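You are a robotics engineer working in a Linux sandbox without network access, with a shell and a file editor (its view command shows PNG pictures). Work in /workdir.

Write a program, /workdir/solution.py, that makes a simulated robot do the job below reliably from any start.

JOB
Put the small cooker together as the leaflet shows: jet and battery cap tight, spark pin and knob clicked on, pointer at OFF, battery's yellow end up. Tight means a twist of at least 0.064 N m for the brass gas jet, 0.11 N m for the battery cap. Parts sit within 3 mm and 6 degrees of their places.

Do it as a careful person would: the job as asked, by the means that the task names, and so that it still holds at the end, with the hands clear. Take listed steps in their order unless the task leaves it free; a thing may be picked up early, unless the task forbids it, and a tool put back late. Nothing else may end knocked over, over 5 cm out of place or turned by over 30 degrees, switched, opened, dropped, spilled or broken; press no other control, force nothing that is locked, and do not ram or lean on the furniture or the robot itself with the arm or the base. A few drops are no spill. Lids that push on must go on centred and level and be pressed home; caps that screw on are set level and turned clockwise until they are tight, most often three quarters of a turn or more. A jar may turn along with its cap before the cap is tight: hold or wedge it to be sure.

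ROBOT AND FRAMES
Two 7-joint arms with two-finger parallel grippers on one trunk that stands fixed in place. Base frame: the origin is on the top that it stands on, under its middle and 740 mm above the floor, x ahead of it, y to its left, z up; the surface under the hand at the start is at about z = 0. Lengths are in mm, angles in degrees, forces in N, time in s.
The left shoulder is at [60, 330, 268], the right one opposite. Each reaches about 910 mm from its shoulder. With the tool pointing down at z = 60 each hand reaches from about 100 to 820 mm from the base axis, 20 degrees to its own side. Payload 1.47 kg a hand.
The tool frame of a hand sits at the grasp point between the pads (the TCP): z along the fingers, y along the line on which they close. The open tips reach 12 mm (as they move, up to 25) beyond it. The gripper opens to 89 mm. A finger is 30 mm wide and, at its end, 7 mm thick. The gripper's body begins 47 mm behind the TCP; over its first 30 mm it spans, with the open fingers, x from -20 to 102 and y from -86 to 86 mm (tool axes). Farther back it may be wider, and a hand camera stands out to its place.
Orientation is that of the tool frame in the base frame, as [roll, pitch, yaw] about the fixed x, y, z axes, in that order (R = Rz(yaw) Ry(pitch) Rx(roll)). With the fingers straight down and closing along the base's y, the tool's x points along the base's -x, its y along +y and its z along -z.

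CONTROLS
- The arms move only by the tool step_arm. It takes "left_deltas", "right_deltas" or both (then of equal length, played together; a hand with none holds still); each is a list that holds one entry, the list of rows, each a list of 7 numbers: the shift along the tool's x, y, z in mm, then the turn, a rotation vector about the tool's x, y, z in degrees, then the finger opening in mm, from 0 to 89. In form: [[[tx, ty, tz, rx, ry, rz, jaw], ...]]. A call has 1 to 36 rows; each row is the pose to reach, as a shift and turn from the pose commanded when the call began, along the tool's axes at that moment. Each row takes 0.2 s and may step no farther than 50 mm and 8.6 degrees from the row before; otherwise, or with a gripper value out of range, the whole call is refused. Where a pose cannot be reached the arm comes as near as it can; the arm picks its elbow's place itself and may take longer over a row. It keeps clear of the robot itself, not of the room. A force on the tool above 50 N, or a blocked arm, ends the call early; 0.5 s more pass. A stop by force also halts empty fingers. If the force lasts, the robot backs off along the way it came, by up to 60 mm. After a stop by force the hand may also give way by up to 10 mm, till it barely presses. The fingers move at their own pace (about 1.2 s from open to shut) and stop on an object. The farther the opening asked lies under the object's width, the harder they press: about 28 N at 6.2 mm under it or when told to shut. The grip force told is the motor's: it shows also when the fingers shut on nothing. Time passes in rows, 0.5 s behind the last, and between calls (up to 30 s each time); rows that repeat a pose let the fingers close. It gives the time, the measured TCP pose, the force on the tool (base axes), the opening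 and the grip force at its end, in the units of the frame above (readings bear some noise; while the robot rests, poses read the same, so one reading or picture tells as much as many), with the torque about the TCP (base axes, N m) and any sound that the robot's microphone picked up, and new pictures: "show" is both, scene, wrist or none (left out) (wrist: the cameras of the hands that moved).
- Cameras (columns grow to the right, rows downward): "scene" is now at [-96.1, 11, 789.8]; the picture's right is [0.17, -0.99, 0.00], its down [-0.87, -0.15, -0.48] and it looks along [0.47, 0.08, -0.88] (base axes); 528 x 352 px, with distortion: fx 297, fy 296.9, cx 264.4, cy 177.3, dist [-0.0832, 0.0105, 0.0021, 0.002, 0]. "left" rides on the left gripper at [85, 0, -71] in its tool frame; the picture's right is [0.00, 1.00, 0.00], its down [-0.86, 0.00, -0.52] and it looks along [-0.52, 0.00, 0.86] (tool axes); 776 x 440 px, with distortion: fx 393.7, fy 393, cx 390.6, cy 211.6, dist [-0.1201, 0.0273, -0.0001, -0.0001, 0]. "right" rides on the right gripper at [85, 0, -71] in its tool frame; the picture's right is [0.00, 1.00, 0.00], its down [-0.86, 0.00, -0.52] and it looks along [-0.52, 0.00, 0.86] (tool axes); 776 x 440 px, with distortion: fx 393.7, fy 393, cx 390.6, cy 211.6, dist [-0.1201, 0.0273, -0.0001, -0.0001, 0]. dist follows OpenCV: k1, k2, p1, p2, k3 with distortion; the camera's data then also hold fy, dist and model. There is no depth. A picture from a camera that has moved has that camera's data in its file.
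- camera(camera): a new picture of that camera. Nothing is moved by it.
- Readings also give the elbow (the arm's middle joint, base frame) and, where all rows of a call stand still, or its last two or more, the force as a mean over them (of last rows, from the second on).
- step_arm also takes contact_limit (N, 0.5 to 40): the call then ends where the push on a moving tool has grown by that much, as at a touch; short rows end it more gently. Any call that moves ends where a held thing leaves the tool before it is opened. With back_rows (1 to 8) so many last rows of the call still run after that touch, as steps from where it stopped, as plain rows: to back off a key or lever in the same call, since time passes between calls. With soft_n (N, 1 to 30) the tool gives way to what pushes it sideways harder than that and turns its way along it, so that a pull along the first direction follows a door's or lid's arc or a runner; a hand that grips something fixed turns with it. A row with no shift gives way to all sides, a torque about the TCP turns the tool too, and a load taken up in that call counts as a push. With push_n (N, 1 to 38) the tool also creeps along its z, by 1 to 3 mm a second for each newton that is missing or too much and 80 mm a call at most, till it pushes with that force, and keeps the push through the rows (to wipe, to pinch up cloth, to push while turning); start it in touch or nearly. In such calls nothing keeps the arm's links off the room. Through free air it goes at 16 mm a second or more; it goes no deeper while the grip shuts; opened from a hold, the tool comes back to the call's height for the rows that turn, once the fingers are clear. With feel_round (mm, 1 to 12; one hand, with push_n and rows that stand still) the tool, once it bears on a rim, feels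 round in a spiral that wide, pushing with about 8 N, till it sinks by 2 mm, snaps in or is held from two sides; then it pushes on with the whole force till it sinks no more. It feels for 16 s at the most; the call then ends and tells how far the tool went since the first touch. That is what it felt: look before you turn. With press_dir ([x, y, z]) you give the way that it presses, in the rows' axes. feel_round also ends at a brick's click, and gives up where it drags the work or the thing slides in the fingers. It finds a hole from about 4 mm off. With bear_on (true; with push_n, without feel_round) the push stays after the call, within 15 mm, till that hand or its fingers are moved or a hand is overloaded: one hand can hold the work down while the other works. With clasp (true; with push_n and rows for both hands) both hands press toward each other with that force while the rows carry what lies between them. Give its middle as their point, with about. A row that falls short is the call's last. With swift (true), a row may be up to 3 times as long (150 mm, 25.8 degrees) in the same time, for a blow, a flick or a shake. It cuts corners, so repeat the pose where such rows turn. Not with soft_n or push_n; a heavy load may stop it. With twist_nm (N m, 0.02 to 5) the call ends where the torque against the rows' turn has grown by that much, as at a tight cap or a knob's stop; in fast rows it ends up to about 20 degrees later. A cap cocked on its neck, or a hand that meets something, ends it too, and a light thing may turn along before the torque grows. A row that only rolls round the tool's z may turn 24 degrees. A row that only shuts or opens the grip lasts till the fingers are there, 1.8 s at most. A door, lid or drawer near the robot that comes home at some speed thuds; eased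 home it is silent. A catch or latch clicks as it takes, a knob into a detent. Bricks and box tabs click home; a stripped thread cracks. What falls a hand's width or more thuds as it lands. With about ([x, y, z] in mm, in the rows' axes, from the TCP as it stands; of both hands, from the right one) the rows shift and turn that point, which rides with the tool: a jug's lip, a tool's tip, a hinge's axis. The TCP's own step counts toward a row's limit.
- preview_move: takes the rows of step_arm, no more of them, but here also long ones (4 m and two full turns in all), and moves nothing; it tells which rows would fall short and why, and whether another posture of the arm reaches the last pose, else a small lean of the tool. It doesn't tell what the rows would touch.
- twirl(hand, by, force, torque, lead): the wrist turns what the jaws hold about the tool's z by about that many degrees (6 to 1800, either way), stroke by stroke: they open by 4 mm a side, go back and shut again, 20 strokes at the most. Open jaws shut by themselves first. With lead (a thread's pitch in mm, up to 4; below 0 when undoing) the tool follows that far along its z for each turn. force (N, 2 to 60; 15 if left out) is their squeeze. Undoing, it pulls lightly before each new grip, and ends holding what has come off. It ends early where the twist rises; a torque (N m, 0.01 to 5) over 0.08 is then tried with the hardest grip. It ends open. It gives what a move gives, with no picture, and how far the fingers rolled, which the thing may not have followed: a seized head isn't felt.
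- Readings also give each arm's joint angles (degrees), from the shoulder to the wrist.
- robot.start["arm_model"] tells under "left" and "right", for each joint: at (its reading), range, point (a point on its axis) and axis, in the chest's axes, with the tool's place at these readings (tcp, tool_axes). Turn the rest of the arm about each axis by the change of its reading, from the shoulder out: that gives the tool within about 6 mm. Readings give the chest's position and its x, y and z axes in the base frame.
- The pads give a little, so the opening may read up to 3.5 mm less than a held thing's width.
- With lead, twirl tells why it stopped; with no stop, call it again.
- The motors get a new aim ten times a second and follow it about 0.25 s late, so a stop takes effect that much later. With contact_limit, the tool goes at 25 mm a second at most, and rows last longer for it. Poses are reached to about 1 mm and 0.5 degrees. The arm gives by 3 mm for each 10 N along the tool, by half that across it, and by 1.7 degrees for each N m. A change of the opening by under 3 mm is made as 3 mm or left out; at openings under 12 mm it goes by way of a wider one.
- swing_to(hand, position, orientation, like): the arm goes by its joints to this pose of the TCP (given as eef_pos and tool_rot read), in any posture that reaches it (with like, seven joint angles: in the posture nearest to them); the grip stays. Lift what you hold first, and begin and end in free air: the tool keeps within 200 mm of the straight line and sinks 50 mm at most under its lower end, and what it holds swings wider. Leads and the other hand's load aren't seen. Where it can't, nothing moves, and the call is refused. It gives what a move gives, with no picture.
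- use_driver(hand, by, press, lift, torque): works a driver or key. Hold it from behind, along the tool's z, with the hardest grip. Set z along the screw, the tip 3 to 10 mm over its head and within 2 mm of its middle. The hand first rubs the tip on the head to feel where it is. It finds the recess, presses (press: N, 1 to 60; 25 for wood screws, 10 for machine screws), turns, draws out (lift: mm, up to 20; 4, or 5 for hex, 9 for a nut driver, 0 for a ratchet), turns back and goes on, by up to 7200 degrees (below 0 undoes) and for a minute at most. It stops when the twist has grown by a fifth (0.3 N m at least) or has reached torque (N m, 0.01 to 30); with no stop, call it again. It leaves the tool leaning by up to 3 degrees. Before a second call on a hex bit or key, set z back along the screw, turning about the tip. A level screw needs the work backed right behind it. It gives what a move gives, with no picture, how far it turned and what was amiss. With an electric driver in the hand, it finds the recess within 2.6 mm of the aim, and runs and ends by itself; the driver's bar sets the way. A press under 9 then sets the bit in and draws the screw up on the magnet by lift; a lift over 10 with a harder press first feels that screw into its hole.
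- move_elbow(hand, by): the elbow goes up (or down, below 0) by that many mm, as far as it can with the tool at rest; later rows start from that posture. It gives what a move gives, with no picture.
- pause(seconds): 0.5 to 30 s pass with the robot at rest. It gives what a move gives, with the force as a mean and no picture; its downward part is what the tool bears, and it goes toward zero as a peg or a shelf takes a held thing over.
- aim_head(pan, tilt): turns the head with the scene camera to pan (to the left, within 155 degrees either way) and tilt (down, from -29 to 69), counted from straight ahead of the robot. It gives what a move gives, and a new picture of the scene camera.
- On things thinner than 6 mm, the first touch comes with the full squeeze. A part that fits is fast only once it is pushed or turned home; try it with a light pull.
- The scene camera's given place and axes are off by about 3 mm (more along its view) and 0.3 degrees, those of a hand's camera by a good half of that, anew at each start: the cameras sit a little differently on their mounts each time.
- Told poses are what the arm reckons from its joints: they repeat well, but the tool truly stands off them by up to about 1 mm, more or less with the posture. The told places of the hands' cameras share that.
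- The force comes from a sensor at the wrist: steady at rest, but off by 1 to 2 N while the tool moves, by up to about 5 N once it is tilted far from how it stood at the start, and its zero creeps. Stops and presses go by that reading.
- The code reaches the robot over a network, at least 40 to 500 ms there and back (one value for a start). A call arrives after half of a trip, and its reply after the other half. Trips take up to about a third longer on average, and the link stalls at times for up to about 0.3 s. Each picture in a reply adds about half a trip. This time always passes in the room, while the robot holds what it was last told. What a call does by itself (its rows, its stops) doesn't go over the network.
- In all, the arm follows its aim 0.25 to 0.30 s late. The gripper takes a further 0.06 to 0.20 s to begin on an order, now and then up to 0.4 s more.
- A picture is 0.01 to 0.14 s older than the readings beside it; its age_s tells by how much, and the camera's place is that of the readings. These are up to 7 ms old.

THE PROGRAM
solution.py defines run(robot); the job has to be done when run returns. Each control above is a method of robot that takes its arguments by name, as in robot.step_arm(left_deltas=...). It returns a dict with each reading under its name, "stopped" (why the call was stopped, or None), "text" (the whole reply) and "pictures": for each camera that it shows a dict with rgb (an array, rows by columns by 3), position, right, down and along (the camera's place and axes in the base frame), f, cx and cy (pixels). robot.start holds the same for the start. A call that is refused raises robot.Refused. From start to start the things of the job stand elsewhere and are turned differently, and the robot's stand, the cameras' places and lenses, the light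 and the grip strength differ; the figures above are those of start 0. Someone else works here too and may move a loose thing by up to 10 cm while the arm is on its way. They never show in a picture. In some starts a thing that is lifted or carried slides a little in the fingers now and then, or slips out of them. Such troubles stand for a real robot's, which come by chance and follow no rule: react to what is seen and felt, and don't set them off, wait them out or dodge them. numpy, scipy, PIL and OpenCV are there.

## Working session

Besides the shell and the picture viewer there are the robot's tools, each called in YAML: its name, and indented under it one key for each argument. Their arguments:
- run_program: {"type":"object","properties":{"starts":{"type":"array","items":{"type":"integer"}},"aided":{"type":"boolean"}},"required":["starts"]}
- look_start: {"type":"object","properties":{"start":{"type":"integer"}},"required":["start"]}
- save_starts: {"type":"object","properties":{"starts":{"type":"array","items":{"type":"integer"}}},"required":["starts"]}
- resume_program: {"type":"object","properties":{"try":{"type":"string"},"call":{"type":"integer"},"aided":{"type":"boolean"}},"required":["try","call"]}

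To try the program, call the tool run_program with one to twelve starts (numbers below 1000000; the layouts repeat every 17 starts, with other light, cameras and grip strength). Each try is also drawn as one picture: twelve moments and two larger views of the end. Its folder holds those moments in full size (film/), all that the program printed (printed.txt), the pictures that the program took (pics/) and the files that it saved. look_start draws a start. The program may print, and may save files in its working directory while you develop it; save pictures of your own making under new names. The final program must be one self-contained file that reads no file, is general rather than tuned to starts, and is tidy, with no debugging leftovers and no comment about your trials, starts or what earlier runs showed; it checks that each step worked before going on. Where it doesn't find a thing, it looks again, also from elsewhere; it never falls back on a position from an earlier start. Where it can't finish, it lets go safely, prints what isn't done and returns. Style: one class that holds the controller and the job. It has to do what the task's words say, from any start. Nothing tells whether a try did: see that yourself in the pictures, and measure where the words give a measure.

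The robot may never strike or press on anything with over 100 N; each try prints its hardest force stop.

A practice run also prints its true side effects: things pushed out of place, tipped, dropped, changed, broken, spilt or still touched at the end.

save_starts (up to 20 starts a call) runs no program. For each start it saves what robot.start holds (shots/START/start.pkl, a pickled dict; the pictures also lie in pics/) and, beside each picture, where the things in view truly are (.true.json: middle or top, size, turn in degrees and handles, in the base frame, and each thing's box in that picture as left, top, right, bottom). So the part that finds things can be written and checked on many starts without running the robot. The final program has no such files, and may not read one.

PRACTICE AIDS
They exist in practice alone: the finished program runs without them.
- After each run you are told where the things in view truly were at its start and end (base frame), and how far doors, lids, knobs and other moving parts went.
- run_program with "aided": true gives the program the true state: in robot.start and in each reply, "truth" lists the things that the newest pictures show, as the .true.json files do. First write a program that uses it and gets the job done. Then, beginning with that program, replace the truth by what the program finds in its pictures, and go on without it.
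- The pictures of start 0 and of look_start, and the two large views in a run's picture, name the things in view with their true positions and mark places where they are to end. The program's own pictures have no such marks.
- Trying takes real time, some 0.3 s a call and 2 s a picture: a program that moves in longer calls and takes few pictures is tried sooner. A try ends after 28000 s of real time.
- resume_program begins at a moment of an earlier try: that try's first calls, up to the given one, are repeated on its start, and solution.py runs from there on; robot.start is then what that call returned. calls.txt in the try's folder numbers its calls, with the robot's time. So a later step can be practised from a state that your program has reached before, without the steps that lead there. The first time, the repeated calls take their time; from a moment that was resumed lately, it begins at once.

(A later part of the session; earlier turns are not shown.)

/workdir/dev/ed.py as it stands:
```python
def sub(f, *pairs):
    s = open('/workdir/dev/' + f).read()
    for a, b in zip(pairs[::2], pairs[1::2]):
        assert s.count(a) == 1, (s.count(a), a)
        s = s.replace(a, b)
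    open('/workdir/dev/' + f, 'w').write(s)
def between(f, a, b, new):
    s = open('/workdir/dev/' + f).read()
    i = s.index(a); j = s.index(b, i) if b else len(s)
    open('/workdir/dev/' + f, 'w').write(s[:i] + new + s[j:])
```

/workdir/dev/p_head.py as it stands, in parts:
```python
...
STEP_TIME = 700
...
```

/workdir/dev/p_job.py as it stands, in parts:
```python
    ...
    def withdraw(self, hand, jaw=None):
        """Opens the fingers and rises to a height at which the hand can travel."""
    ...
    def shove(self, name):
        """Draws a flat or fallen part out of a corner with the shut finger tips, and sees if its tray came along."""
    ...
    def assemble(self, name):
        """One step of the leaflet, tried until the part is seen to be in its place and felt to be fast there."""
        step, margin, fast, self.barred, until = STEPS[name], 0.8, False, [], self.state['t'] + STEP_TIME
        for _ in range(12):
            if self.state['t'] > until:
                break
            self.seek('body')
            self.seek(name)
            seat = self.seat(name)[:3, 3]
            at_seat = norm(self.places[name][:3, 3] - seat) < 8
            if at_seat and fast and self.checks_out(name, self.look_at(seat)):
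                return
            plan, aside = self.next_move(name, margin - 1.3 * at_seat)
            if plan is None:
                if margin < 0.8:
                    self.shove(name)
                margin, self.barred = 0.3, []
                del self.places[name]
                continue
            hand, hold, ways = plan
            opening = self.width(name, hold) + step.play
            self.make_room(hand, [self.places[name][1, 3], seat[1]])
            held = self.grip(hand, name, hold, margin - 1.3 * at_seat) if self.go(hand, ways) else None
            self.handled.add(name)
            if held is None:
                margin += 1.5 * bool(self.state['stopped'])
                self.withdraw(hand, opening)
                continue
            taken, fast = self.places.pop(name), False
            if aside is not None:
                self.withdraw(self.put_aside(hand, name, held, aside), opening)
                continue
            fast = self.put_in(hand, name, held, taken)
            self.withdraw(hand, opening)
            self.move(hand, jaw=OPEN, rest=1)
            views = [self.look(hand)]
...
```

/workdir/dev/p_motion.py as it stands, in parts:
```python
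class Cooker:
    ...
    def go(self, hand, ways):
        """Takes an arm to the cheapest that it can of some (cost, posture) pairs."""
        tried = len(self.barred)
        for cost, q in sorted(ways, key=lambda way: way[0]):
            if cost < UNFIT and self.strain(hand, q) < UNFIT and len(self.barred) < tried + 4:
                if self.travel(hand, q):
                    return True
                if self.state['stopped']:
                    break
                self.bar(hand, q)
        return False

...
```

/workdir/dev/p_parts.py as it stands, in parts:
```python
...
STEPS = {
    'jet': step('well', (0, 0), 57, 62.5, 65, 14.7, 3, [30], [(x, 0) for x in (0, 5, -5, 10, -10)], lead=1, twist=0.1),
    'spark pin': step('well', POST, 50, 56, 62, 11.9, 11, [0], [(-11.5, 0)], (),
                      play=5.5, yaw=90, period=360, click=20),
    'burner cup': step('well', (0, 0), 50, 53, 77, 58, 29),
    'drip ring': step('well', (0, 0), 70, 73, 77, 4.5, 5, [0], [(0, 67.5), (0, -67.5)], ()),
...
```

```bash
cd /workdir/dev; grep -n "def free_place" -A 85 p_job.py; cat lg; cat debug.py
```

```text
253:    def free_place(self, name):
254-        """A place with room around it and handy for both hands: on a tray or, for a part that stands, the deck."""
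255-        spots = self.on_floor(name, grid((240, -300), (420, 300), 20))
256-        spots = spots[np.isin(spots[:, 2], [TRAY_FLOOR] if self.lies(name) else [TRAY_FLOOR, DECK])]
257-        points = np.vstack([carry(T, s.points) for s, T in self.around(name)])
258-        room = np.array([norm((points[points[:, 2] > spot[2] - 8] - spot)[:, :2]).min() for spot in spots])
259-        return pose_of(spots[np.argmax(np.minimum(room - SHAPES[name].radius, 35) - 0.05 * np.abs(spots[:, 1]))])
260-
261-    def nearest_tool(self, hand, places, hold):
262-        """The hand's pose for that one of a part's places which it is above."""
263-        return min(places @ inv(hold),
264-                   key=lambda tool: np.abs((above(tool, hold) - self.aim[hand]) * [60, 60, 60, 1]).sum())
265-
266-    # ------------------------------------------------------------ taking a part
267-
268-    def holds(self, hand):
269-        return abs(self.state[hand + '_width'] - self.held_width) < 3
270-
271-    def withdraw(self, hand, jaw=None):
272-        """Opens the fingers and rises to a height at which the hand can travel."""
273-        if jaw is not None:
274-            self.move(hand, jaw=jaw, rest=1)
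275-        tool = self.aim[hand] = self.pose(hand)
276-        if tool[2, 3] < 175:
277-            self.move(hand, drawn_back(tool, 20), step=10)
278-            self.move(hand, drawn_back(tool, max(40, 190 - tool[2, 3])), rest=1)
279-
280-    def grip(self, hand, name, hold, margin):
281-        """Comes down on a part from above it, looking on the way, and grips it; gives its pose in the tool frame."""
282-        s, views, self.held_width = self.shapes[name], [], self.width(name, hold)
283-        opening = self.held_width + STEPS[name].play
284-        self.move(hand, jaw=max(opening, 50), rest=1)
285-        for stage in range(3):
286-            views.append(self.look(hand))
287-            if not self.follow(name, views) or stage == 1 and not self.right_way_up(name, views):
288-                return None
289-            tool = self.nearest_tool(hand, turns(self.places[name], s.period), hold)
290-            if self.crowding(name, tool, hold, margin - 0.7) >= UNFIT:
291-                return None
292-            if stage == 0:
293-                clear = max(62, self.places[name][2, 3] + s.height + 12) - (tool[2, 3] - tip_reach(self.held_width))
294-                arrived = self.settle(hand, tool @ pose_of([0, 0, -clear]), jaw=opening)
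295-            elif stage == 1:
296-                across = tool @ pose_of([0, 0, -clear])
297-                arrived = norm((across - self.aim[hand])[:3, 3]) < 2 or self.move(hand, across)
298-                arrived = arrived and self.settle(hand, tool, step=5, contact_limit=6)
299-            else:
300-                arrived = norm((tool - self.pose(hand))[:2, 3]) < 1.2
301-                arrived = arrived or self.settle(hand, tool, step=2, contact_limit=6)
302-            if not arrived:
303-                return None
304-        x, _, z = (inv(self.pose(hand)) @ tool)[:3, 3]
305-        self.move(hand, jaw=0, rest=2)
306-        return pose_of([x, 0, z]) @ hold if self.holds(hand) else None
307-
308-    def shove(self, name):
309-        """Draws a flat or fallen part out of a corner with the shut finger tips, and sees if its tray came along."""
310-        s, T, lies = self.shapes[name], self.places[name], self.lies(name)
311-        if not lies and s.height > s.radius / 2:
312-            return
313-        hand = HANDS[int(T[1, 3] < 0)]
314-        points = np.vstack([carry(P, each.points) for each, P in self.around(name)])
315-        yaws = bearing(T[:, 0]) + np.array([90, -90]) if lies else range(0, 360, 15)
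316-        yaw = max(yaws, key=lambda yaw: norm((points - T[:3, 3] - 25 * heading(yaw))[:, :2]).min())
317-        top = T[:3, 3] + 0.55 * (not lies) * s.radius * heading(yaw) + [0, 0, s.height + tip_reach(0)]
318-        tools = [pose_of(top, upright(yaw + roll)) for roll in (90, -90, 45, -45, 135, -135)]
319-        self.make_room(hand, T[1, 3])
320-        if self.go(hand, [self.stance(hand, [raised(tool, 130), tool], self.joints(hand)) for tool in tools]):
321-            tool = pose_of(top, self.aim[hand][:3, :3])
322-            self.settle(hand, raised(tool, 50), jaw=0)
323-            self.move(hand, raised(tool, -3), step=3, contact_limit=3)
324-            if abs(self.pose(hand)[2, 3] - top[2]) < 4:
325-                self.move(hand, pose_of(25 * heading(yaw)) @ self.aim[hand], step=3, push_n=3)
326-                self.note(name, pose_of(25 * heading(yaw)) @ T)
327-            self.withdraw(hand)
328-            trays = {tray: self.places.pop(tray) for tray in TRAYS if tray in self.places}
329-            self.recognise(TRAYS, self.look_down(SURVEY))
330-            if not all(tray in self.places for tray in trays):
331-                self.places |= trays
332-
333-    # ------------------------------------------------------------ putting a part in
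334-
335-    def in_hand(self, name, held, view):
336-        """A held part's pose in the tool frame as a view shows it; from then on it hides what lies behind it."""
337-        T = in_fingers(SHAPES[name], held, view)
338-        view.covers.append((SHAPES[name], T))
#!/bin/bash
f=/workdir/runs/$(printf %03d $((10#$1)))_start$2/log.txt
awk -v s="STEP $3 call" '/^STEP/{p=index($0,s)==1} p' $f | { if [ -z "$5" ]; then grep -v "^   #.*[^P] *$\|see body.*True\|  seat" ; else cat; fi; } | sed 's/ommanded pose now lies.*got//; s/truetilt/tt/; s/  */ /g; s/yaw-\?0\.0 //g; s/tilt0\.0 //; s/tilt0 //; s/.contact_limit.: /cl/; s/step_ //; s/\[ /[/g; s/ it found no way.*//' | cut -c1-150 | head -${4:-40}


# ======== development wrapper (not part of the final program)
import pickle, time, os, traceback
np.set_printoptions(precision=1, suppress=True, linewidth=200)
TRUE_NAMES = {'body': 'small cooker body', 'jet': 'brass gas jet', 'flame ring': 'brass flame ring', 'crown': 'burner crown', 'collar': 'knob collar', 'knob': 'flame knob', 'battery': 'ignition battery', 'pot stand': 'round pot stand'}
LOG = open('log.txt', 'w')
def log(*a): print(*a, file=LOG, flush=True)
def six(T): return np.r_[T[:3, 3], Rotation.from_matrix(T[:3, :3]).as_rotvec(degrees=True)]
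class Proxy:
    def __init__(s, robot, n): s.r, s.n, s.Refused, s.start, s.truth, s.fresh = robot, n, robot.Refused, robot.start, {}, set()
    def __getattr__(s, k):
        def f(**kw):
            try: o = getattr(s.r, k)(**kw)
            except s.r.Refused as e: s.n += 1; log('   refused', s.n, k, str(e)[:90]); raise
            s.n += 1
            if s.n > 1600: raise SystemError('call cap')
            if k == 'camera': s.truth = {t['name']: t for t in o.get('truth') or []}; return o
            h = kw.get('hand') or ('left' if 'left_deltas' in kw else 'right')
            opts = {a: b for a, b in kw.items() if a not in ('left_deltas', 'right_deltas', 'hand', 'position', 'orientation', 'like')}
            s.elbow = min(getattr(s, '__dict__').get('elbow', 0), o['right_elbow'][1]); s.fold = max(s.__dict__.get('fold', 0), o[h + '_joint angles'][3])
            R = Rotation.from_euler('xyz', o[h + '_tool_rot'], degrees=True).as_matrix()
            log('   #%d t%.0f %s %s' % (s.n, o['t'], h[0], k[:5]), np.array(o[h + '_eef_pos']), 'yaw%.0f tilt%.0f' % (bearing(-R[:, 0]), np.degrees(np.arccos(min(1, -R[2, 2])))), 'F', np.array(o[h + '_force']), 'Tz%.2f w%.1f' % (o[h + '_ft_torque'][2], o[h + '_width']),
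                opts or '', 'STOP ' + o['stopped'][-70:] if o['stopped'] else '', 'HEARD %s' % o['heard'] if o.get('heard') else '', 'rolled %s' % o['fingers rolled'] if 'fingers rolled' in o else '', np.round(o[h + '_joint angles']).astype(int) if k == 'swing_to' or o[h + '_joint angles'][3] > 172 else '', 'ELBOW %.0f' % o[h + '_elbow'][1] if o[h + '_elbow'][1] < -425 else '')
            return o
        return f
class Debug(Cooker):
    meta = []; cur = ''; toppled = set()
    def true(s, name):
        t = s.robot.truth.get(TRUE_NAMES.get(name, name))
        if t:
            R = turn(2, t['yaw'] + 90 * (name == 'knob')); p = at_height(t['centre'], t['foot_top_z'][0])
            return pose_of(p + (R @ [-57.5, 0, 0] if name == 'body' else 0), R), t['tilt']
    def err(s, name, T):
        t = s.true(name)
        if not t: return ''
        if t[1] > 50: u = s.robot.truth[TRUE_NAMES.get(name, name)]; return 'LYING %s yaw %s tilt %s' % (u['centre'], u['yaw'], u['tilt'])
        c = carry(T, [0, 0, SHAPES[name].height / 2 * (name != 'body')])
        return 'err %s yaw%.1f truetilt %s' % (np.r_[(c - t[0][:3, 3])[:2], T[2, 3] - t[0][2, 3]], wrap(bearing(T[:, 0]) - bearing(t[0][:, 0]), SHAPES[name].period or 1e-9), t[1])
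    def look(s, hand):
        v = super().look(hand); v.n = s.robot.n
        s.meta.append(dict(n=v.n, hand=hand, tool=v.tool, mount=s.mounts[hand], width=s.state[hand + '_width'], cur=s.cur, truth=s.robot.truth, places=dict(s.places), done=dict(s.done)))
        pickle.dump(s.meta, open('meta.pkl', 'wb')); log('   #%d look' % v.n); return v
    def believable(s, name, rate, T, views):
        ok = super().believable(name, rate, T, views)
        log('  see', name, '%.2f' % rate, ok, T[:3, 3], 'yaw%.1f tilt%.1f' % (bearing(T[:, 0]), tilt_of(T)), s.err(name, T), [v.n for v in views]); return ok
    def settle(s, hand, goal, **o):
        name = s.cur
        if DROP and o.get('contact_limit') == 8 and name not in s.toppled and (o['step'] == 4 or np.random.rand() < 0.4):
            s.toppled = s.toppled | {name}; f = np.random.rand(); P = s.aim[hand].copy(); P[:3, 3] += f * (goal - P)[:3, 3]
            s.move(hand, P, step=10); log('  DROP', name, 'over rim %.0f' % (P[2, 3] - goal[2, 3] + (4 if o['step'] == 4 else 24)))
            s.move(hand, jaw=s.held_width + 7, rest=2); s.move(hand, raised(P, 45), step=20); s.move(hand, jaw=0, rest=1)
            return False
        return super().settle(hand, goal, **o)
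    def look_at(s, spot):
        log('  look_at', spot, {k: [round(h[0], 2) for h in v] for k, v in s.hints.items() if k not in s.places and k not in s.done}); return super().look_at(spot)
    def in_hand(s, name, held, view):
        new = super().in_hand(name, held, view); t = s.true(name); view.held = held
        s.meta[-1]['held'] = held
        log('  held', name, new[:3, 3], 'was', held[:3, 3], 'lean', six(new @ inv(held))[3:], s.err(name, view.tool @ new))
        if t:
            d = (t[0][:3, 3] + [0, 0, SHAPES[name].height / 2] - carry(view.tool @ held, [0, 0, SHAPES[name].height / 2])) @ view.tool[:3, :3]
            if norm(d) > 3 + 2 * (name == 'drip ring') or abs(t[1] - tilt_of(view.tool @ held)) > 2.5: log('  SLID', name, d, t[1]); print('slid', name, d, t[1])
        return new
    def seen_seat(s, name, views):
        T = super().seen_seat(name, views); t = s.true('body')
        log('  seat', name, T[:3, 3], 'body-based', s.seat(name)[:3, 3], 'true', (t[0] @ STEPS[name].seat)[:3, 3] if t else ''); return T
    def plan(s, name, holds, goals, margin):
        t = time.time(); p = super().plan(name, holds, goals, margin)
        log('  plan', name, 'lies' * s.lies(name), 'm', margin, 'to', goals[0][:3, 3], *([None] if p is None else (p[0], p[1][:3, 3], 'lean %.0f' % (180 - tilt_of(p[1])), 'cost %.0f' % min(c for c, _ in p[2]))), '%.1fs' % (time.time() - t)); return p
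    def right_way_up(s, name, views):
        ok = super().right_way_up(name, views)
        if not ok: log('  WAYUP', name, 'now lies' if s.lies(name) else 'now upright', s.err(name, s.places[name])); print('wayup', name, s.lies(name), s.true(name) and s.true(name)[1])
        return ok
    def hand_over(s, hand, name, held):
        log('  HANDOVER', name, hand); r = super().hand_over(hand, name, held); log('  HANDED', r[0] != hand); return r
    def take_up(s, hand, name, held):
        if TOPPLE.get(name) == 180 and name not in s.toppled:
            s.toppled = s.toppled | {name}; super().take_up(hand, name, held); form, real = UPTURNED[name], STEPS[name].holds
            s.shapes[name] = SimpleNamespace(**vars(SHAPES[name]), part=inv(form.part)); STEPS[name].holds = form.other_holds
            h2, held2 = s.hand_over(hand, name, held); STEPS[name].holds = real; s.shapes[name] = form
            s.set_down(h2, name, held2, turns(s.free_place(name), 0)); s.withdraw(h2, s.held_width + 9); s.shapes[name] = SHAPES[name]
            s.move(hand, jaw=0); log('  FLIPPED', name)
            return False
        if FALL and name not in s.toppled:
            s.toppled = s.toppled | {name}; top = above(s.aim[hand], held); s.lift(hand, 16, step=4, contact_limit=10)
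            goal, pace = top, 20
            if np.random.rand() < 0.3:
                s.move(hand, top, step=20); d = at_height(s.seat(name)[:3, 3] - top[:3, 3], 0); goal, pace = pose_of(d * min(1, 220 / norm(d))) @ top, 30
            way = (inv(s.aim[hand]) @ goal)[:3, 3]; n = int(np.ceil(norm(way) / pace)); k = np.random.randint(1, n + 1)
            rows = [[*map(float, way * min(i / n, 1)), 0, 0, 0, 0 if i < k else s.held_width + 5] for i in range(1, n + 3)]
            log('  FALL', name, 'carry' if pace == 30 else 'lift', k, n); s.call('step_arm', **{hand + '_deltas': [rows]}); s.aim[hand] = s.pose(hand)
            s.move(hand, jaw=s.held_width + 12, rest=1); s.move(hand, jaw=0, rest=1)
            return False
        if TOPPLE.get(name) and name not in s.toppled:
            s.toppled = s.toppled | {name}; log('  TOPPLE', name)
            s.lift(hand, 16, step=4); s.lift(hand, 14 + 15 * np.random.rand(), step=10); tool = s.aim[hand]
            s.move(hand, tool @ pose_of([0, 0, 0], turn(1, TOPPLE[name])), spin=8); s.move(hand, jaw=STEPS[name].width + 18, rest=3); s.move(hand, raised(s.aim[hand], 30)); s.move(hand, raised(tool, 30), rest=2)
            return False
        return super().take_up(hand, name, held)
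    def travel(s, hand, goal):
        ok = super().travel(hand, goal)
        if not ok or np.abs(s.joints(hand) - goal).max() > 20: log('  TRAVEL', ok, hand, np.round(goal), np.round(s.joints(hand)))
        return ok
    def calibrate(s, hand):
        m = s.mounts[hand]; super().calibrate(hand); log('  calibrated', hand, np.round(six(inv(m) @ s.mounts[hand]), 2).tolist(), s.err('body', s.places['body']))
    def at_home(s, name, views):
        T = super().at_home(name, views); P = s.seat(name) if T is None else s.places['body'] @ T
        log('  home', name, T is not None, '%.2f' % rating(SHAPES[name], P, views, s.around(name)), six(inv(s.seat(name)) @ P), s.err(name, P)); return T
    def enter(s, hand, name, held, tool, zero):
        n = s.robot.n; ok = super().enter(hand, name, held, tool, zero); log('  enter', name, ok, 'foot %.1f' % (s.pose(hand) @ held)[2, 3], 'calls', s.robot.n - n); s.extra += (s.robot.n - n) * (s.robot.n - n > 4); return ok
    def grip(s, hand, name, hold, margin):
        s.tries += 1; held = super().grip(hand, name, hold, margin); log('  grip', name, held is not None)
        if held is not None: s.meta[-1]['ref'] = held
        return held
    def survey(s):
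        if not s.resumed: super().survey(); log('  table', s.wall, s.left_end, s.front)
    def assemble(s, name):
        if name in s.done: return
        if name == STOP_AT: raise RuntimeError('dev stop')
        s.cur = name; s.tries = s.extra = 0; t = time.time()
        pickle.dump((s.robot.n, {k: v for k, v in vars(s).items() if k not in ('robot', 'resumed')}), open('state_%s.pkl' % name.replace(' ', ''), 'wb'))
        log('STEP', name, 'call', s.robot.n, 'real %.0f' % (time.time() - T0))
        if TOPPLE and name not in TOPPLE: s.places.pop('nothing', None); return
        try: super().assemble(name)
        except RuntimeError as e:
            if not TOPPLE and not DROP and not FALL: raise
            print('FAILED', e); log('  FAILED', e); s.places.pop(name, None); s.done[name] = STEPS[name].seat
        if s.tries > 1 or s.extra: print(name, 'tries', s.tries, 'felt', s.extra)
T0 = time.time()
TOPPLE = eval(os.environ.get('X', 'TOPPLE_SET'))
DROP = TOPPLE.pop('drop', 0); FALL = TOPPLE.pop('fall', 0)
def run(robot):
    if RESUME:
        n, saved = pickle.load(open(RESUME, 'rb')); c = Debug.__new__(Debug); vars(c).update(saved); c.robot = Proxy(robot, n); c.resumed = True
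    else:
        c = Debug(Proxy(robot, 0)); c.resumed = False
    try: c.work()
    except Exception: log(traceback.format_exc()); print(traceback.format_exc()[-600:])
    print('done', len(c.done), 'calls', c.robot.n, 'elbow gap %.0f fold %.0f' % (c.robot.elbow - c.wall, c.robot.fold), 'real %.0f' % (time.time() - T0))
```

```bash
cd /workdir/dev; cat p_parts.py
```

```text
def jaws(width):
    """Both fingers and their links at an opening, in the tool frame."""
    tip = tip_reach(width)
    cuts = ((0, 0, 0), (0, 15, 7.5), (17, 15, 8.5), (17.5, 15, 13),
            (38, 15, 17), (50, 17, 27), (66, 17, 42), (66, 0, 0))
    return shape(*(loft([[(x, side * (width / 2 + y), tip - back) for x, y in ((-a, 0), (a, 0), (a, b), (-a, b))]
                         for back, a, b in cuts], BLACK, 50) for side in (1, -1)))


def hand_gap(tool, shut, opened, points):
    """How far the hand stays from points while it comes down to a pose and works between two openings."""
    x, y, z = carry(inv(tool), points).T
    tip, half = tip_reach(shut), opened / 2
    boxes = ((-15, 15, shut / 2, half + 8, tip), (-15, 15, shut / 2, half + 17, tip - 17),
             (-15, 15, shut / 2, half + 27, tip - 38), (-17, 17, shut / 2, half + 42, tip - 46),
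             (-45, 105, -86, 86, -47))
    return min(np.max([back - x, x - front, inner - np.abs(y), np.abs(y) - outer, z - end], axis=0).min()
               for back, front, inner, outer, end in boxes)


# ---------------------------------------------------------------- the cooker

# The body's frame has its origin under the middle of the well; OFF lies towards its y from the valve.
POST, VALVE, NECK = (0, 37.2), (140, -52), (140, 55)
CASE = rings([(9, 10), (9, 64.5), (6.6, DECK)], at=(45, 0), spread=(135.6, 95.6))
WELL_PIECES = (
    lathe([(47.8, 45), (47.8, 70), (46.4, 76), (44.8, 76), (44.8, 49.9), (10.1, 49.9), (9, 56.2), (0, 56.2), (0, 45)]),
    lathe([(0, 56.2), (3, 56.2), (3, 63.5), (2, 64.5), (0, 64.5)], BRASS, corners=16),
    lathe([(0, 50), (1.8, 50), (1.8, 61), (0, 61)], at=POST, corners=16))
VALVE_PIECES = (
    lathe([(0, 70), (8, 70), (8, 76.5), (6.4, 78), (0, 78)], at=VALVE, corners=24),
    lathe([(0, 78), (2.8, 78), (2.8, 89.2), (2, 90), (0, 90)], BRASS, at=VALVE, corners=16))
NECK_PIECE = lathe([(7.6, 70), (11.1, 70), (11.1, 76), (7.6, 76)], BLACK, at=NECK, corners=32)
CASE_PIECE = loft(np.concatenate([CASE, rings([(47.8, DECK), (47.8, 10)])]), GREY, 6, 0.03)
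TRAY = shape(loft(rings([(15, 0), (15, 13.7), (14, 13.7), (14, TRAY_FLOOR)], corners=16, spread=(109.7, 134.7)),
                  MIRROR, 4), period=180)
PRONG = [(72.3, 10), (82.5, 10), (82.5, 49.8), (34.3, 49.8), (34.3, 41.9), (72.3, 33.7)]
SOCKETS = {'well': shape(*WELL_PIECES), 'valve': shape(*VALVE_PIECES), 'neck': shape(NECK_PIECE)}

# All things, standing on their feet, in the order in which they are looked for.
SHAPES = {
    'body': shape(*WELL_PIECES, *VALVE_PIECES, NECK_PIECE, CASE_PIECE, period=360),
    'tray': TRAY,
    'other tray': TRAY,
    'pot stand': shape(
        lathe([(71.9, 0), (79.7, 0), (79.7, 10), (71.9, 10)], BLACK, corners=72),
        *(plate(PRONG, 4.5, BLACK, yaw, (76, 45)) for yaw in (45, 135, 225, 315)), period=90),
    'drip ring': shape(
        lathe([(48.9, 0), (70.2, 0), (70.2, 11.5), (68.7, 11.5), (68.7, 1), (50.7, 1), (50.7, 11.5), (48.9, 11.5)],
              corners=72)),
    'collar': shape(lathe([(8.6, 0), (26, 0), (26, 8), (8.6, 8.3)], RED)),
    'flame ring': shape(
        lathe([(10.8, 0), (23, 0), (23, 7), (29, 7), (29, 14.9), (25.6, 17.9), (21, 19), (10.8, 19.1)], BRASS)),
    'burner cup': shape(
        lathe([(10.8, 0), (17, 0), (17, 29), (29.1, 29), (29.1, 41), (24.2, 41), (24.2, 34), (10.8, 34)])),
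    'knob': shape(
        lathe([(0, 0), (18.9, 0), (18.8, 12), (0, 12)], BLACK),
        plate([(-18.5, 12), (18.5, 12), (18.3, 25), (17.4, 26.5), (-17.4, 26.5), (-18.3, 25)], 11.4, BLACK),
        plate([(2.2, 26.5), (16.6, 26.5), (16.6, 27), (2.2, 27)], 3.1, GREY), period=360),
    'battery cap': shape(
        lathe([(0, 21), (12, 21), (12, 0), (16.8, 0), (16.8, 18.6), (16, 23.4), (13, 24.6), (0, 25)], BLACK)),
    'crown': shape(
        lathe([(0, 0), (10, 0), (10, 7), (18.8, 7), (19.25, 13.8), (18.8, 15.1), (17.5, 16), (15, 16.5), (0, 17.5)],
              BLACK)),
    'battery': shape(
        lathe([(0, 0), (6.9, 0), (6.9, 33.6), (0, 33.6)], BLUE, corners=24),
        lathe([(0, 33.6), (6.9, 33.6), (6.9, 48.4), (0, 48.4)], BRASS, corners=24),
        lathe([(0, 48.4), (2.65, 48.4), (2.65, 50), (0, 50)], corners=16)),
    'jet': shape(
        lathe([(0, 0), (7.35, 0), (7.35, 12), (0, 12)], BRASS, corners=6),
        lathe([(0, 12), (6.75, 12), (6.75, 15), (3, 19), (0, 19)], BRASS, corners=24), period=60),
    'spark pin': shape(
        lathe([(0, 0), (5.8, 0), (5.8, 31), (5.3, 32.6), (3, 36), (0, 36)], corners=24),
        lathe([(0, 36), (0.9, 36), (0.9, 43), (0, 43)], corners=16)),
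}
DECK_SHAPE = shape(CASE_PIECE)
# What keeps two of the parts upright on their tray.
HOLDERS = {'battery': shape(lathe([(7.3, 0), (11.3, 0), (11.3, 14), (7.3, 14)], BLACK, corners=32)),
           'spark pin': shape(lathe([(0, 0), (1.8, 0), (1.8, 10), (0, 10)], corners=16))}
TRAYS = ('tray', 'other tray')
# What parts may stand on: its name, its middle and half sizes, and its height.
FLOORS = [(tray, (0, 0), (124, 149), TRAY_FLOOR) for tray in TRAYS]
FLOORS += [('body', (45, 0), (144, 104), DECK), ('body', (0, 0), (40, 40), 50)]
LEAST_RATING = dict.fromkeys(SHAPES, 0.42) | {
    'body': 0.3, 'spark pin': 0.38, 'battery': 0.35, 'tray': 0.55, 'other tray': 0.55, 'crown': 0.54,
    'battery cap': 0.51}
SURE_RATING = 0.6
LOOKALIKES = (('knob', 'battery cap', 'crown'), ('battery', 'jet'))


def step(base, at, seated, entered, rim, width, tips, rolls=(0,), offsets=((0, 0), (7, 0), (-7, 0)), leans=(12, 22),
         play=9, yaw=0, period=0, click=0, lead=0, twist=0):
    """One step of the leaflet.

    The part goes onto base, at a point of the body, turned by yaw and any number of periods. Its foot is at the height
    seated when it is home, under entered once it has found its way, and at rim at most when it has missed. The fingers
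    take it where it is width wide, with their tips that far above its foot, and stand open by play around it; the hand
    has one of the rolls against it, and one of the offsets or leans. It may need a force to click on, or have a thread,
    and rests a little higher until it is fast. Its holds are its poses in the tool frame, each with a cost."""
    reach = tip_reach(width)
    tools = [(8 * abs(x), pose_of([x, y, tips + reach], upright(0))) for x, y in offsets]
    tools += [(20 * lean, pose_of([-7, 0, tips - 1], upright(0) @ turn(1, -lean)) @ pose_of([-14, 0, -reach]))
              for lean in leans]
    holds = [(cost, inv(spun(way) @ tool)) for cost, tool in tools for way in rolls]
    return SimpleNamespace(
        base=base, seat=pose_of([*at, seated], turn(2, yaw)), seated=seated, entered=entered, rim=rim,
        resting=seated + (1.5 if click else 2.5 * lead), width=width, tips=tips, play=play, holds=holds,
        period=period, click=click, lead=lead, twist=twist)


STEPS = {
    'jet': step('well', (0, 0), 57, 62.5, 65, 14.7, 3, [30], [(x, 0) for x in (0, 5, -5, 10, -10)], lead=1, twist=0.1),
    'spark pin': step('well', POST, 50, 56, 62, 11.9, 11, [0], [(-11.5, 0)], (),
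                      play=5.5, yaw=90, period=360, click=20),
    'burner cup': step('well', (0, 0), 50, 53, 77, 58, 29),
    'drip ring': step('well', (0, 0), 70, 73, 77, 4.5, 5, [0], [(0, 67.5), (0, -67.5)], ()),
    'flame ring': step('burner cup', (0, 0), 84, 86.4, 92, 57.5, 10),
    'crown': step('flame ring', (0, 0), 96, 99, 104, 37.6, 9),
    'collar': step('valve', VALVE, 70, 73.5, 91, 52, 2, play=8),
    'knob': step('valve', VALVE, 79.7, 85, 91, 12.1, 14.5, [0, 180], leans=(), yaw=90, period=360, click=22),
    'battery': step('neck', NECK, 40, 50, 77, 13.9, 38),
    'battery cap': step('neck', NECK, 70, 77.5, 91, 32.5, 12, lead=2, twist=0.17),
    'pot stand': step('drip ring', (0, 0), 70, 75, 83, 4.6, 40, [45], [(45, 0), (-45, 0)], (), play=12, period=90),
}
# Seen at a slant over a socket, a held part seems a little farther from the camera than it is.
SLANT_ERROR = pose_of([0.55, 0, 0])
FEEL_PATTERN = [np.zeros(3), *(1.1 * heading(np.arange(0, 360, 60))), *(2.3 * heading(np.arange(30, 390, 40)))]


def fallen(name, tilt):
    """A part that has fallen over by tilt, as a shape of its own with the part's pose in it."""
    s, T = SHAPES[name], pose_of([0, 0, 0], turn(1, tilt))
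    T[:3, 3] = -at_height(carry(T, s.middle), carry(T, s.points)[:, 2].min())
    form = shape(placed_piece(s, T), period=360 * (tilt < 180))
    form.part, form.holds = T, []
    return form


def lying(name, tilt, high, low):
    """A part that lies on its side, with its holds.

    The fingers take it at some heights along its axis: the high ones let it be stood up, the low ones only moved,
    as does a hold by its ends."""
    form, length = fallen(name, tilt), SHAPES[name].height

    def holds(along, width, yaw, aside=0):
        x, _, z = carry(form.part, np.array([0, 0, along]))
        return [inv(pose_of([x, aside, max(2, z - 8) + tip_reach(width)], upright(way))) for way in (yaw, yaw + 180)]

    form.holds, form.other_holds = ([(8 * abs(along - high[0]), hold) for along in heights
                                     for hold in holds(along, STEPS[name].width, 0)] for heights in (high, low))
    if tilt == 90:
        form.other_holds += [(300 + 8 * abs(y), hold) for y in (0, 11, -11)
                             for hold in holds(length / 2, length, 90, y)]
    return form


def upturned(name, tips):
    """A part that stands on its head. It is held as usual, but with the finger tips at that height."""
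    form = fallen(name, 180)
    form.other_holds = [(cost, hold @ pose_of([0, 0, STEPS[name].tips - tips])) for cost, hold in STEPS[name].holds]
    return form


UPTURNED = {name: upturned(name, tips)
            for name, tips in (('burner cup', 3), ('flame ring', 4), ('crown', 2.5), ('battery cap', 14))}
FALLEN = {
    'jet': [lying('jet', 90, [17.5], [6, -5])],
    'spark pin': [lying('spark pin', 90, [20, 28, 36], [12, 4, -5])],
    'burner cup': [UPTURNED['burner cup']] + [lying('burner cup', tilt, [35, 43, 27], []) for tilt in (67.5, 84)],
    'battery': [lying('battery', 90, [28, 19, 38, 48], [10, 0])],
    'battery cap': [lying('battery cap', 90, [18, 25], [10, 0])],
}
# Where one hand passes an upturned part to the other.
MEETING = (360, 0, 260)
# Where in the body's frame a lying part is stood up again, with the hand level beside the deck.
DECK_EDGE = [pose_of([x, y, DECK], turn(2, yaw) @ turn(1, 5)) for x, y, yaws in (
    (-78, 83, (0, -45, -90)), (-78, -83, (0, 45, 90)), (85, 83, (-60, -90, -120)), (85, -83, (60, 90, 120)),
    (168, 0, (150, 180, 210))) for yaw in yaws]


def turns(place, period):
    """A place turned by each period, or by small steps for a round thing."""
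    return [place @ spun(yaw) for yaw in np.arange(0, 360, period or 15)]


def drawn_back(tool, by):
    """A tool's pose so much higher: back along its fingers, or straight up if they point sideways."""
    return tool @ pose_of([0, 0, by / tool[2, 2]]) if tool[2, 2] < -0.8 else raised(tool, by)


def above(tool, hold):
    """A tool's pose drawn back so far that the part that it holds so can be carried."""
    return drawn_back(tool, max(70, CARRY - (tool @ hold)[2, 3]) + 60 * (1 + tool[2, 2]))
```

```bash
cd /workdir/dev; python3 - <<'E'
from ed import sub
sub('p_job.py', """        step, margin, fast, self.barred, until = STEPS[name], 0.8, False, [], self.state['t'] + STEP_TIME
        for _ in range(12):
""", """        step, margin, self.barred, until = STEPS[name], 0.8, [], self.state['t'] + STEP_TIME
        fast = stuck = False
        for _ in range(12):
""")
sub('p_job.py', """                if margin < 0.8:
                    self.shove(name)
                margin, self.barred = 0.3, []
""", """                if stuck:
                    self.shove(name)
                margin, stuck, self.barred = 0.3, True, []
""")
sub('p_job.py', """                margin += 1.5 * bool(self.state['stopped'])
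                self.withdraw(hand, opening)
""", """                if self.state['stopped']:
                    margin, stuck = margin + 1.5, True
                self.withdraw(hand, opening)
""")
E
./mk; grep -n STEP_TIME p_*.py; ls ../runs | tail -5
```

```text
p_head.py:20:STEP_TIME = 700
p_job.py:551:        step, margin, self.barred, until = STEPS[name], 0.8, [], self.state['t'] + STEP_TIME
051_start3419
051_start3420
051_start3421
051_start3422
051_start3423
```

run_program:
  starts: [3416,271,288,305,3421,3404]
  aided: true

```text
start 3416: the program ran to its end; ended at 899 s after 459 calls; force stops 0; side effects: none; picture: runs/052_start3416/film.png
truly, at the start (base frame, mm): small cooker body middle [274.0, -15.0, 45.0], turned -170.0 degrees; burner cup middle [221.0, 435.0, 21.0], turned 137.0 degrees; drip ring middle [406.0, -308.0, 10.0], turned -91.0 degrees; brass flame ring middle [219.0, 319.0, 14.0], turned -73.0 degrees; burner crown middle [214.0, 203.0, 13.0], turned -94.0 degrees; round pot stand middle [364.0, 275.0, 29.0], turned -94.0 degrees; knob collar middle [241.0, -243.0, 9.0], turned -73.0 degrees; ignition battery middle [449.0, -424.0, 29.0], turned -91.0 degrees; brass gas jet middle [309.0, -422.0, 14.0], turned 89.0 degrees; spark pin middle [379.0, -423.0, 26.0], turned 89.0 degrees; flame knob middle [223.0, -361.0, 18.0], turned 159.0 degrees; battery cap middle [244.0, -421.0, 17.0], turned 89.0 degrees; leaflet middle [620.0, 114.0, 133.0], turned -92.0 degrees; fittings tray middle [351.0, -337.0, 9.0], turned -91.0 degrees; burner tray middle [319.0, 278.0, 7.0], turned -94.0 degrees
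truly, at the end (base frame, mm): small cooker body middle [274.0, -15.0, 45.0], turned -170.0 degrees; burner cup middle [331.0, -4.0, 71.0], turned 17.0 degrees; drip ring middle [331.0, -4.0, 76.0], turned -46.0 degrees; brass flame ring middle [330.0, -4.0, 94.0], turned 167.0 degrees; burner crown middle [330.0, -3.0, 105.0], turned -94.0 degrees; round pot stand middle [332.0, -5.0, 95.0], turned -80.0 degrees; knob collar middle [184.0, 23.0, 75.0], turned 137.0 degrees; spark pin middle [337.0, -41.0, 72.0], turned -150.0 degrees; flame knob middle [184.0, 22.0, 93.0], turned -170.0 degrees; battery cap middle [203.0, -83.0, 83.0], turned 170.0 degrees; fittings tray middle [351.0, -337.0, 9.0], turned -91.0 degrees; burner tray middle [319.0, 278.0, 7.0], turned -94.0 degrees; leaflet middle [620.0, 114.0, 133.0], turned -92.0 degrees
spark pin tries 1 felt 28
collar tries 2 felt 0
done 11 calls 459 elbow gap 239 fold 174 real 880

start 271: the program ran to its end; ended at 982 s after 444 calls; force stops 0; side effects: none; picture: runs/052_start271/film.png
truly, at the start (base frame, mm): small cooker body middle [274.0, -15.0, 45.0], turned -170.0 degrees; burner cup middle [221.0, 435.0, 21.0], turned 137.0 degrees; drip ring middle [406.0, -308.0, 10.0], turned -91.0 degrees; brass flame ring middle [219.0, 319.0, 14.0], turned -73.0 degrees; burner crown middle [214.0, 203.0, 13.0], turned -94.0 degrees; round pot stand middle [364.0, 275.0, 29.0], turned -94.0 degrees; knob collar middle [241.0, -243.0, 9.0], turned -73.0 degrees; ignition battery middle [449.0, -424.0, 29.0], turned -91.0 degrees; brass gas jet middle [309.0, -422.0, 14.0], turned 89.0 degrees; spark pin middle [379.0, -423.0, 26.0], turned 89.0 degrees; flame knob middle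 [223.0, -361.0, 18.0], turned 159.0 degrees; battery cap middle [244.0, -421.0, 17.0], turned 89.0 degrees; fittings tray middle [351.0, -337.0, 9.0], turned -91.0 degrees; leaflet middle [620.0, 114.0, 133.0], turned -92.0 degrees
truly, at the end (base frame, mm): small cooker body middle [274.0, -15.0, 45.0], turned -170.0 degrees; burner cup middle [331.0, -4.0, 71.0], turned 17.0 degrees; drip ring middle [331.0, -5.0, 76.0], turned -46.0 degrees; brass flame ring middle [330.0, -5.0, 94.0], turned -132.0 degrees; burner crown middle [330.0, -5.0, 105.0], turned -94.0 degrees; round pot stand middle [331.0, -4.0, 95.0], turned -80.0 degrees; knob collar middle [184.0, 23.0, 75.0], turned 136.0 degrees; spark pin middle [337.0, -41.0, 72.0], turned -150.0 degrees; flame knob middle [184.0, 22.0, 93.0], turned -170.0 degrees; battery cap middle [203.0, -83.0, 83.0], turned 168.0 degrees; fittings tray middle [351.0, -337.0, 9.0], turned -91.0 degrees; burner tray middle [319.0, 278.0, 7.0], turned -94.0 degrees; leaflet middle [620.0, 114.0, 133.0], turned -92.0 degrees
collar tries 2 felt 0
done 11 calls 444 elbow gap 198 fold 173 real 953

start 288: the program ran to its end; ended at 1058 s after 426 calls; force stops 0; side effects: none; picture: runs/052_start288/film.png
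truly, at the start (base frame, mm): small cooker body middle [274.0, -15.0, 45.0], turned -170.0 degrees; burner cup middle [221.0, 435.0, 21.0], turned 137.0 degrees; drip ring middle [406.0, -308.0, 10.0], turned -91.0 degrees; brass flame ring middle [219.0, 319.0, 14.0], turned -73.0 degrees; burner crown middle [214.0, 203.0, 13.0], turned -94.0 degrees; round pot stand middle [364.0, 275.0, 29.0], turned -94.0 degrees; knob collar middle [241.0, -243.0, 9.0], turned -73.0 degrees; ignition battery middle [449.0, -424.0, 29.0], turned -91.0 degrees; brass gas jet middle [309.0, -422.0, 14.0], turned 89.0 degrees; spark pin middle [379.0, -423.0, 26.0], turned 89.0 degrees; flame knob middle [223.0, -361.0, 18.0], turned 159.0 degrees; battery cap middle [244.0, -421.0, 17.0], turned 89.0 degrees; leaflet middle [620.0, 114.0, 133.0], turned -92.0 degrees; burner tray middle [319.0, 278.0, 7.0], turned -94.0 degrees; fittings tray middle [351.0, -337.0, 9.0], turned -91.0 degrees
truly, at the end (base frame, mm): small cooker body middle [274.0, -15.0, 45.0], turned -170.0 degrees; burner cup middle [331.0, -4.0, 71.0], turned 16.0 degrees; drip ring middle [331.0, -5.0, 76.0], turned -16.0 degrees; brass flame ring middle [331.0, -5.0, 94.0], turned -103.0 degrees; burner crown middle [331.0, -5.0, 105.0], turned -94.0 degrees; round pot stand middle [331.0, -4.0, 95.0], turned -170.0 degrees; knob collar middle [184.0, 23.0, 75.0], turned 131.0 degrees; spark pin middle [337.0, -41.0, 72.0], turned 136.0 degrees; flame knob middle [184.0, 22.0, 93.0], turned -170.0 degrees; battery cap middle [203.0, -83.0, 83.0], turned 170.0 degrees; fittings tray middle [351.0, -337.0, 9.0], turned -91.0 degrees; burner tray middle [319.0, 278.0, 7.0], turned -94.0 degrees
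done 11 calls 426 elbow gap 233 fold 174 real 972

start 305: the program ran to its end; ended at 824 s after 397 calls; force stops 0; side effects: none; picture: runs/052_start305/film.png
truly, at the start (base frame, mm): small cooker body middle [274.0, -15.0, 45.0], turned -170.0 degrees; burner cup middle [222.0, 435.0, 21.0], turned 137.0 degrees; drip ring middle [406.0, -308.0, 10.0], turned -91.0 degrees; brass flame ring middle [219.0, 319.0, 14.0], turned -73.0 degrees; burner crown middle [214.0, 203.0, 13.0], turned -94.0 degrees; round pot stand middle [364.0, 275.0, 29.0], turned -94.0 degrees; knob collar middle [241.0, -243.0, 9.0], turned -73.0 degrees; ignition battery middle [449.0, -424.0, 29.0], turned -91.0 degrees; brass gas jet middle [309.0, -422.0, 14.0], turned 89.0 degrees; spark pin middle [379.0, -423.0, 26.0], turned 89.0 degrees; flame knob middle [223.0, -361.0, 18.0], turned 159.0 degrees; battery cap middle [244.0, -421.0, 17.0], turned 89.0 degrees; fittings tray middle [350.0, -338.0, 9.0], turned -91.0 degrees; leaflet middle [620.0, 114.0, 133.0], turned -92.0 degrees; burner tray middle [319.0, 278.0, 7.0], turned -94.0 degrees
truly, at the end (base frame, mm): small cooker body middle [274.0, -15.0, 45.0], turned -170.0 degrees; burner cup middle [331.0, -4.0, 71.0], turned 17.0 degrees; drip ring middle [331.0, -6.0, 76.0], turned -31.0 degrees; brass flame ring middle [331.0, -5.0, 94.0], turned -117.0 degrees; burner crown middle [331.0, -4.0, 105.0], turned -109.0 degrees; round pot stand middle [331.0, -5.0, 95.0], turned -170.0 degrees; knob collar middle [184.0, 22.0, 75.0], turned -40.0 degrees; spark pin middle [337.0, -42.0, 72.0], turned 123.0 degrees; flame knob middle [184.0, 22.0, 93.0], turned -170.0 degrees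; battery cap middle [203.0, -84.0, 83.0], turned 164.0 degrees; fittings tray middle [350.0, -338.0, 9.0], turned -91.0 degrees; burner tray middle [319.0, 278.0, 7.0], turned -94.0 degrees; leaflet middle [620.0, 114.0, 133.0], turned -92.0 degrees
collar tries 2 felt 0
done 11 calls 397 elbow gap 233 fold 174 real 796

start 3421: the program ran to its end; ended at 983 s after 498 calls; force stops 0; side effects: none; picture: runs/052_start3421/film.png
truly, at the start (base frame, mm): small cooker body middle [320.0, 66.0, 45.0], turned -93.0 degrees; burner cup middle [83.0, 458.0, 21.0], turned -104.0 degrees; drip ring middle [408.0, -210.0, 10.0], turned -90.0 degrees; brass flame ring middle [255.0, 412.0, 14.0], turned 26.0 degrees; burner crown middle [253.0, 308.0, 13.0], turned -90.0 degrees; round pot stand middle [398.0, 390.0, 29.0], turned -90.0 degrees; knob collar middle [289.0, -166.0, 9.0], turned -113.0 degrees; ignition battery middle [453.0, -325.0, 29.0], turned -90.0 degrees; brass gas jet middle [313.0, -325.0, 14.0], turned 90.0 degrees; spark pin middle [383.0, -325.0, 26.0], turned 90.0 degrees; flame knob middle [268.0, -250.0, 18.0], turned -40.0 degrees; leaflet middle [621.0, 118.0, 133.0], turned -91.0 degrees; fittings tray middle [353.0, -240.0, 9.0], turned -90.0 degrees; burner tray middle [353.0, 390.0, 7.0], turned -90.0 degrees
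truly, at the end (base frame, mm): small cooker body middle [320.0, 66.0, 45.0], turned -93.0 degrees; burner cup middle [322.0, 123.0, 71.0], turned -162.0 degrees; drip ring middle [322.0, 123.0, 76.0], turned -64.0 degrees; brass flame ring middle [323.0, 124.0, 94.0], turned -40.0 degrees; burner crown middle [323.0, 124.0, 105.0], turned 77.0 degrees; round pot stand middle [322.0, 123.0, 95.0], turned -93.0 degrees; knob collar middle [264.0, -14.0, 75.0], turned -83.0 degrees; spark pin middle [360.0, 122.0, 72.0], turned -163.0 degrees; flame knob middle [264.0, -14.0, 93.0], turned -93.0 degrees; battery cap middle [371.0, -19.0, 83.0], turned -179.0 degrees; burner tray middle [353.0, 390.0, 7.0], turned -90.0 degrees; fittings tray middle [353.0, -240.0, 9.0], turned -90.0 degrees
spark pin tries 1 felt 25
wayup crown True 180
crown tries 5 felt 0
slid battery [ 0.9  0.1 -1.2] 3
slid battery [ 1.3  0.6 -0.9] 3
battery tries 1 felt 5
slid pot stand [ 2.  -0.8 14.3] 5
done 11 calls 498 elbow gap 170 fold 179 real 923

start 3404: the program ran to its end; ended at 861 s after 362 calls; force stops 0; side effects: none; picture: runs/052_start3404/film.png
truly, at the start (base frame, mm): small cooker body middle [320.0, 66.0, 45.0], turned -93.0 degrees; burner cup middle [83.0, 458.0, 21.0], turned -104.0 degrees; drip ring middle [408.0, -210.0, 10.0], turned -90.0 degrees; brass flame ring middle [255.0, 412.0, 14.0], turned 26.0 degrees; burner crown middle [253.0, 308.0, 13.0], turned -90.0 degrees; round pot stand middle [398.0, 390.0, 29.0], turned -90.0 degrees; knob collar middle [289.0, -166.0, 9.0], turned -113.0 degrees; ignition battery middle [453.0, -325.0, 29.0], turned -90.0 degrees; brass gas jet middle [313.0, -325.0, 14.0], turned 90.0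 degrees; spark pin middle [383.0, -325.0, 26.0], turned 90.0 degrees; flame knob middle [268.0, -250.0, 18.0], turned -40.0 degrees; battery cap middle [248.0, -325.0, 17.0], turned 90.0 degrees; fittings tray middle [353.0, -240.0, 9.0], turned -90.0 degrees; leaflet middle [621.0, 118.0, 133.0], turned -91.0 degrees; burner tray middle [353.0, 390.0, 7.0], turned -90.0 degrees
truly, at the end (base frame, mm): small cooker body middle [320.0, 66.0, 45.0], turned -93.0 degrees; burner cup middle [322.0, 124.0, 71.0], turned -164.0 degrees; drip ring middle [322.0, 124.0, 76.0], turned -60.0 degrees; brass flame ring middle [322.0, 124.0, 94.0], turned -34.0 degrees; burner crown middle [322.0, 124.0, 105.0], turned -105.0 degrees; round pot stand middle [322.0, 124.0, 95.0], turned 177.0 degrees; knob collar middle [265.0, -13.0, 75.0], turned -113.0 degrees; spark pin middle [360.0, 122.0, 72.0], turned -163.0 degrees; flame knob middle [264.0, -14.0, 93.0], turned -92.0 degrees; battery cap middle [371.0, -19.0, 83.0], turned 168.0 degrees; burner tray middle [353.0, 390.0, 7.0], turned -90.0 degrees; fittings tray middle [353.0, -240.0, 9.0], turned -90.0 degrees
done 11 calls 362 elbow gap 168 fold 179 real 824
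```

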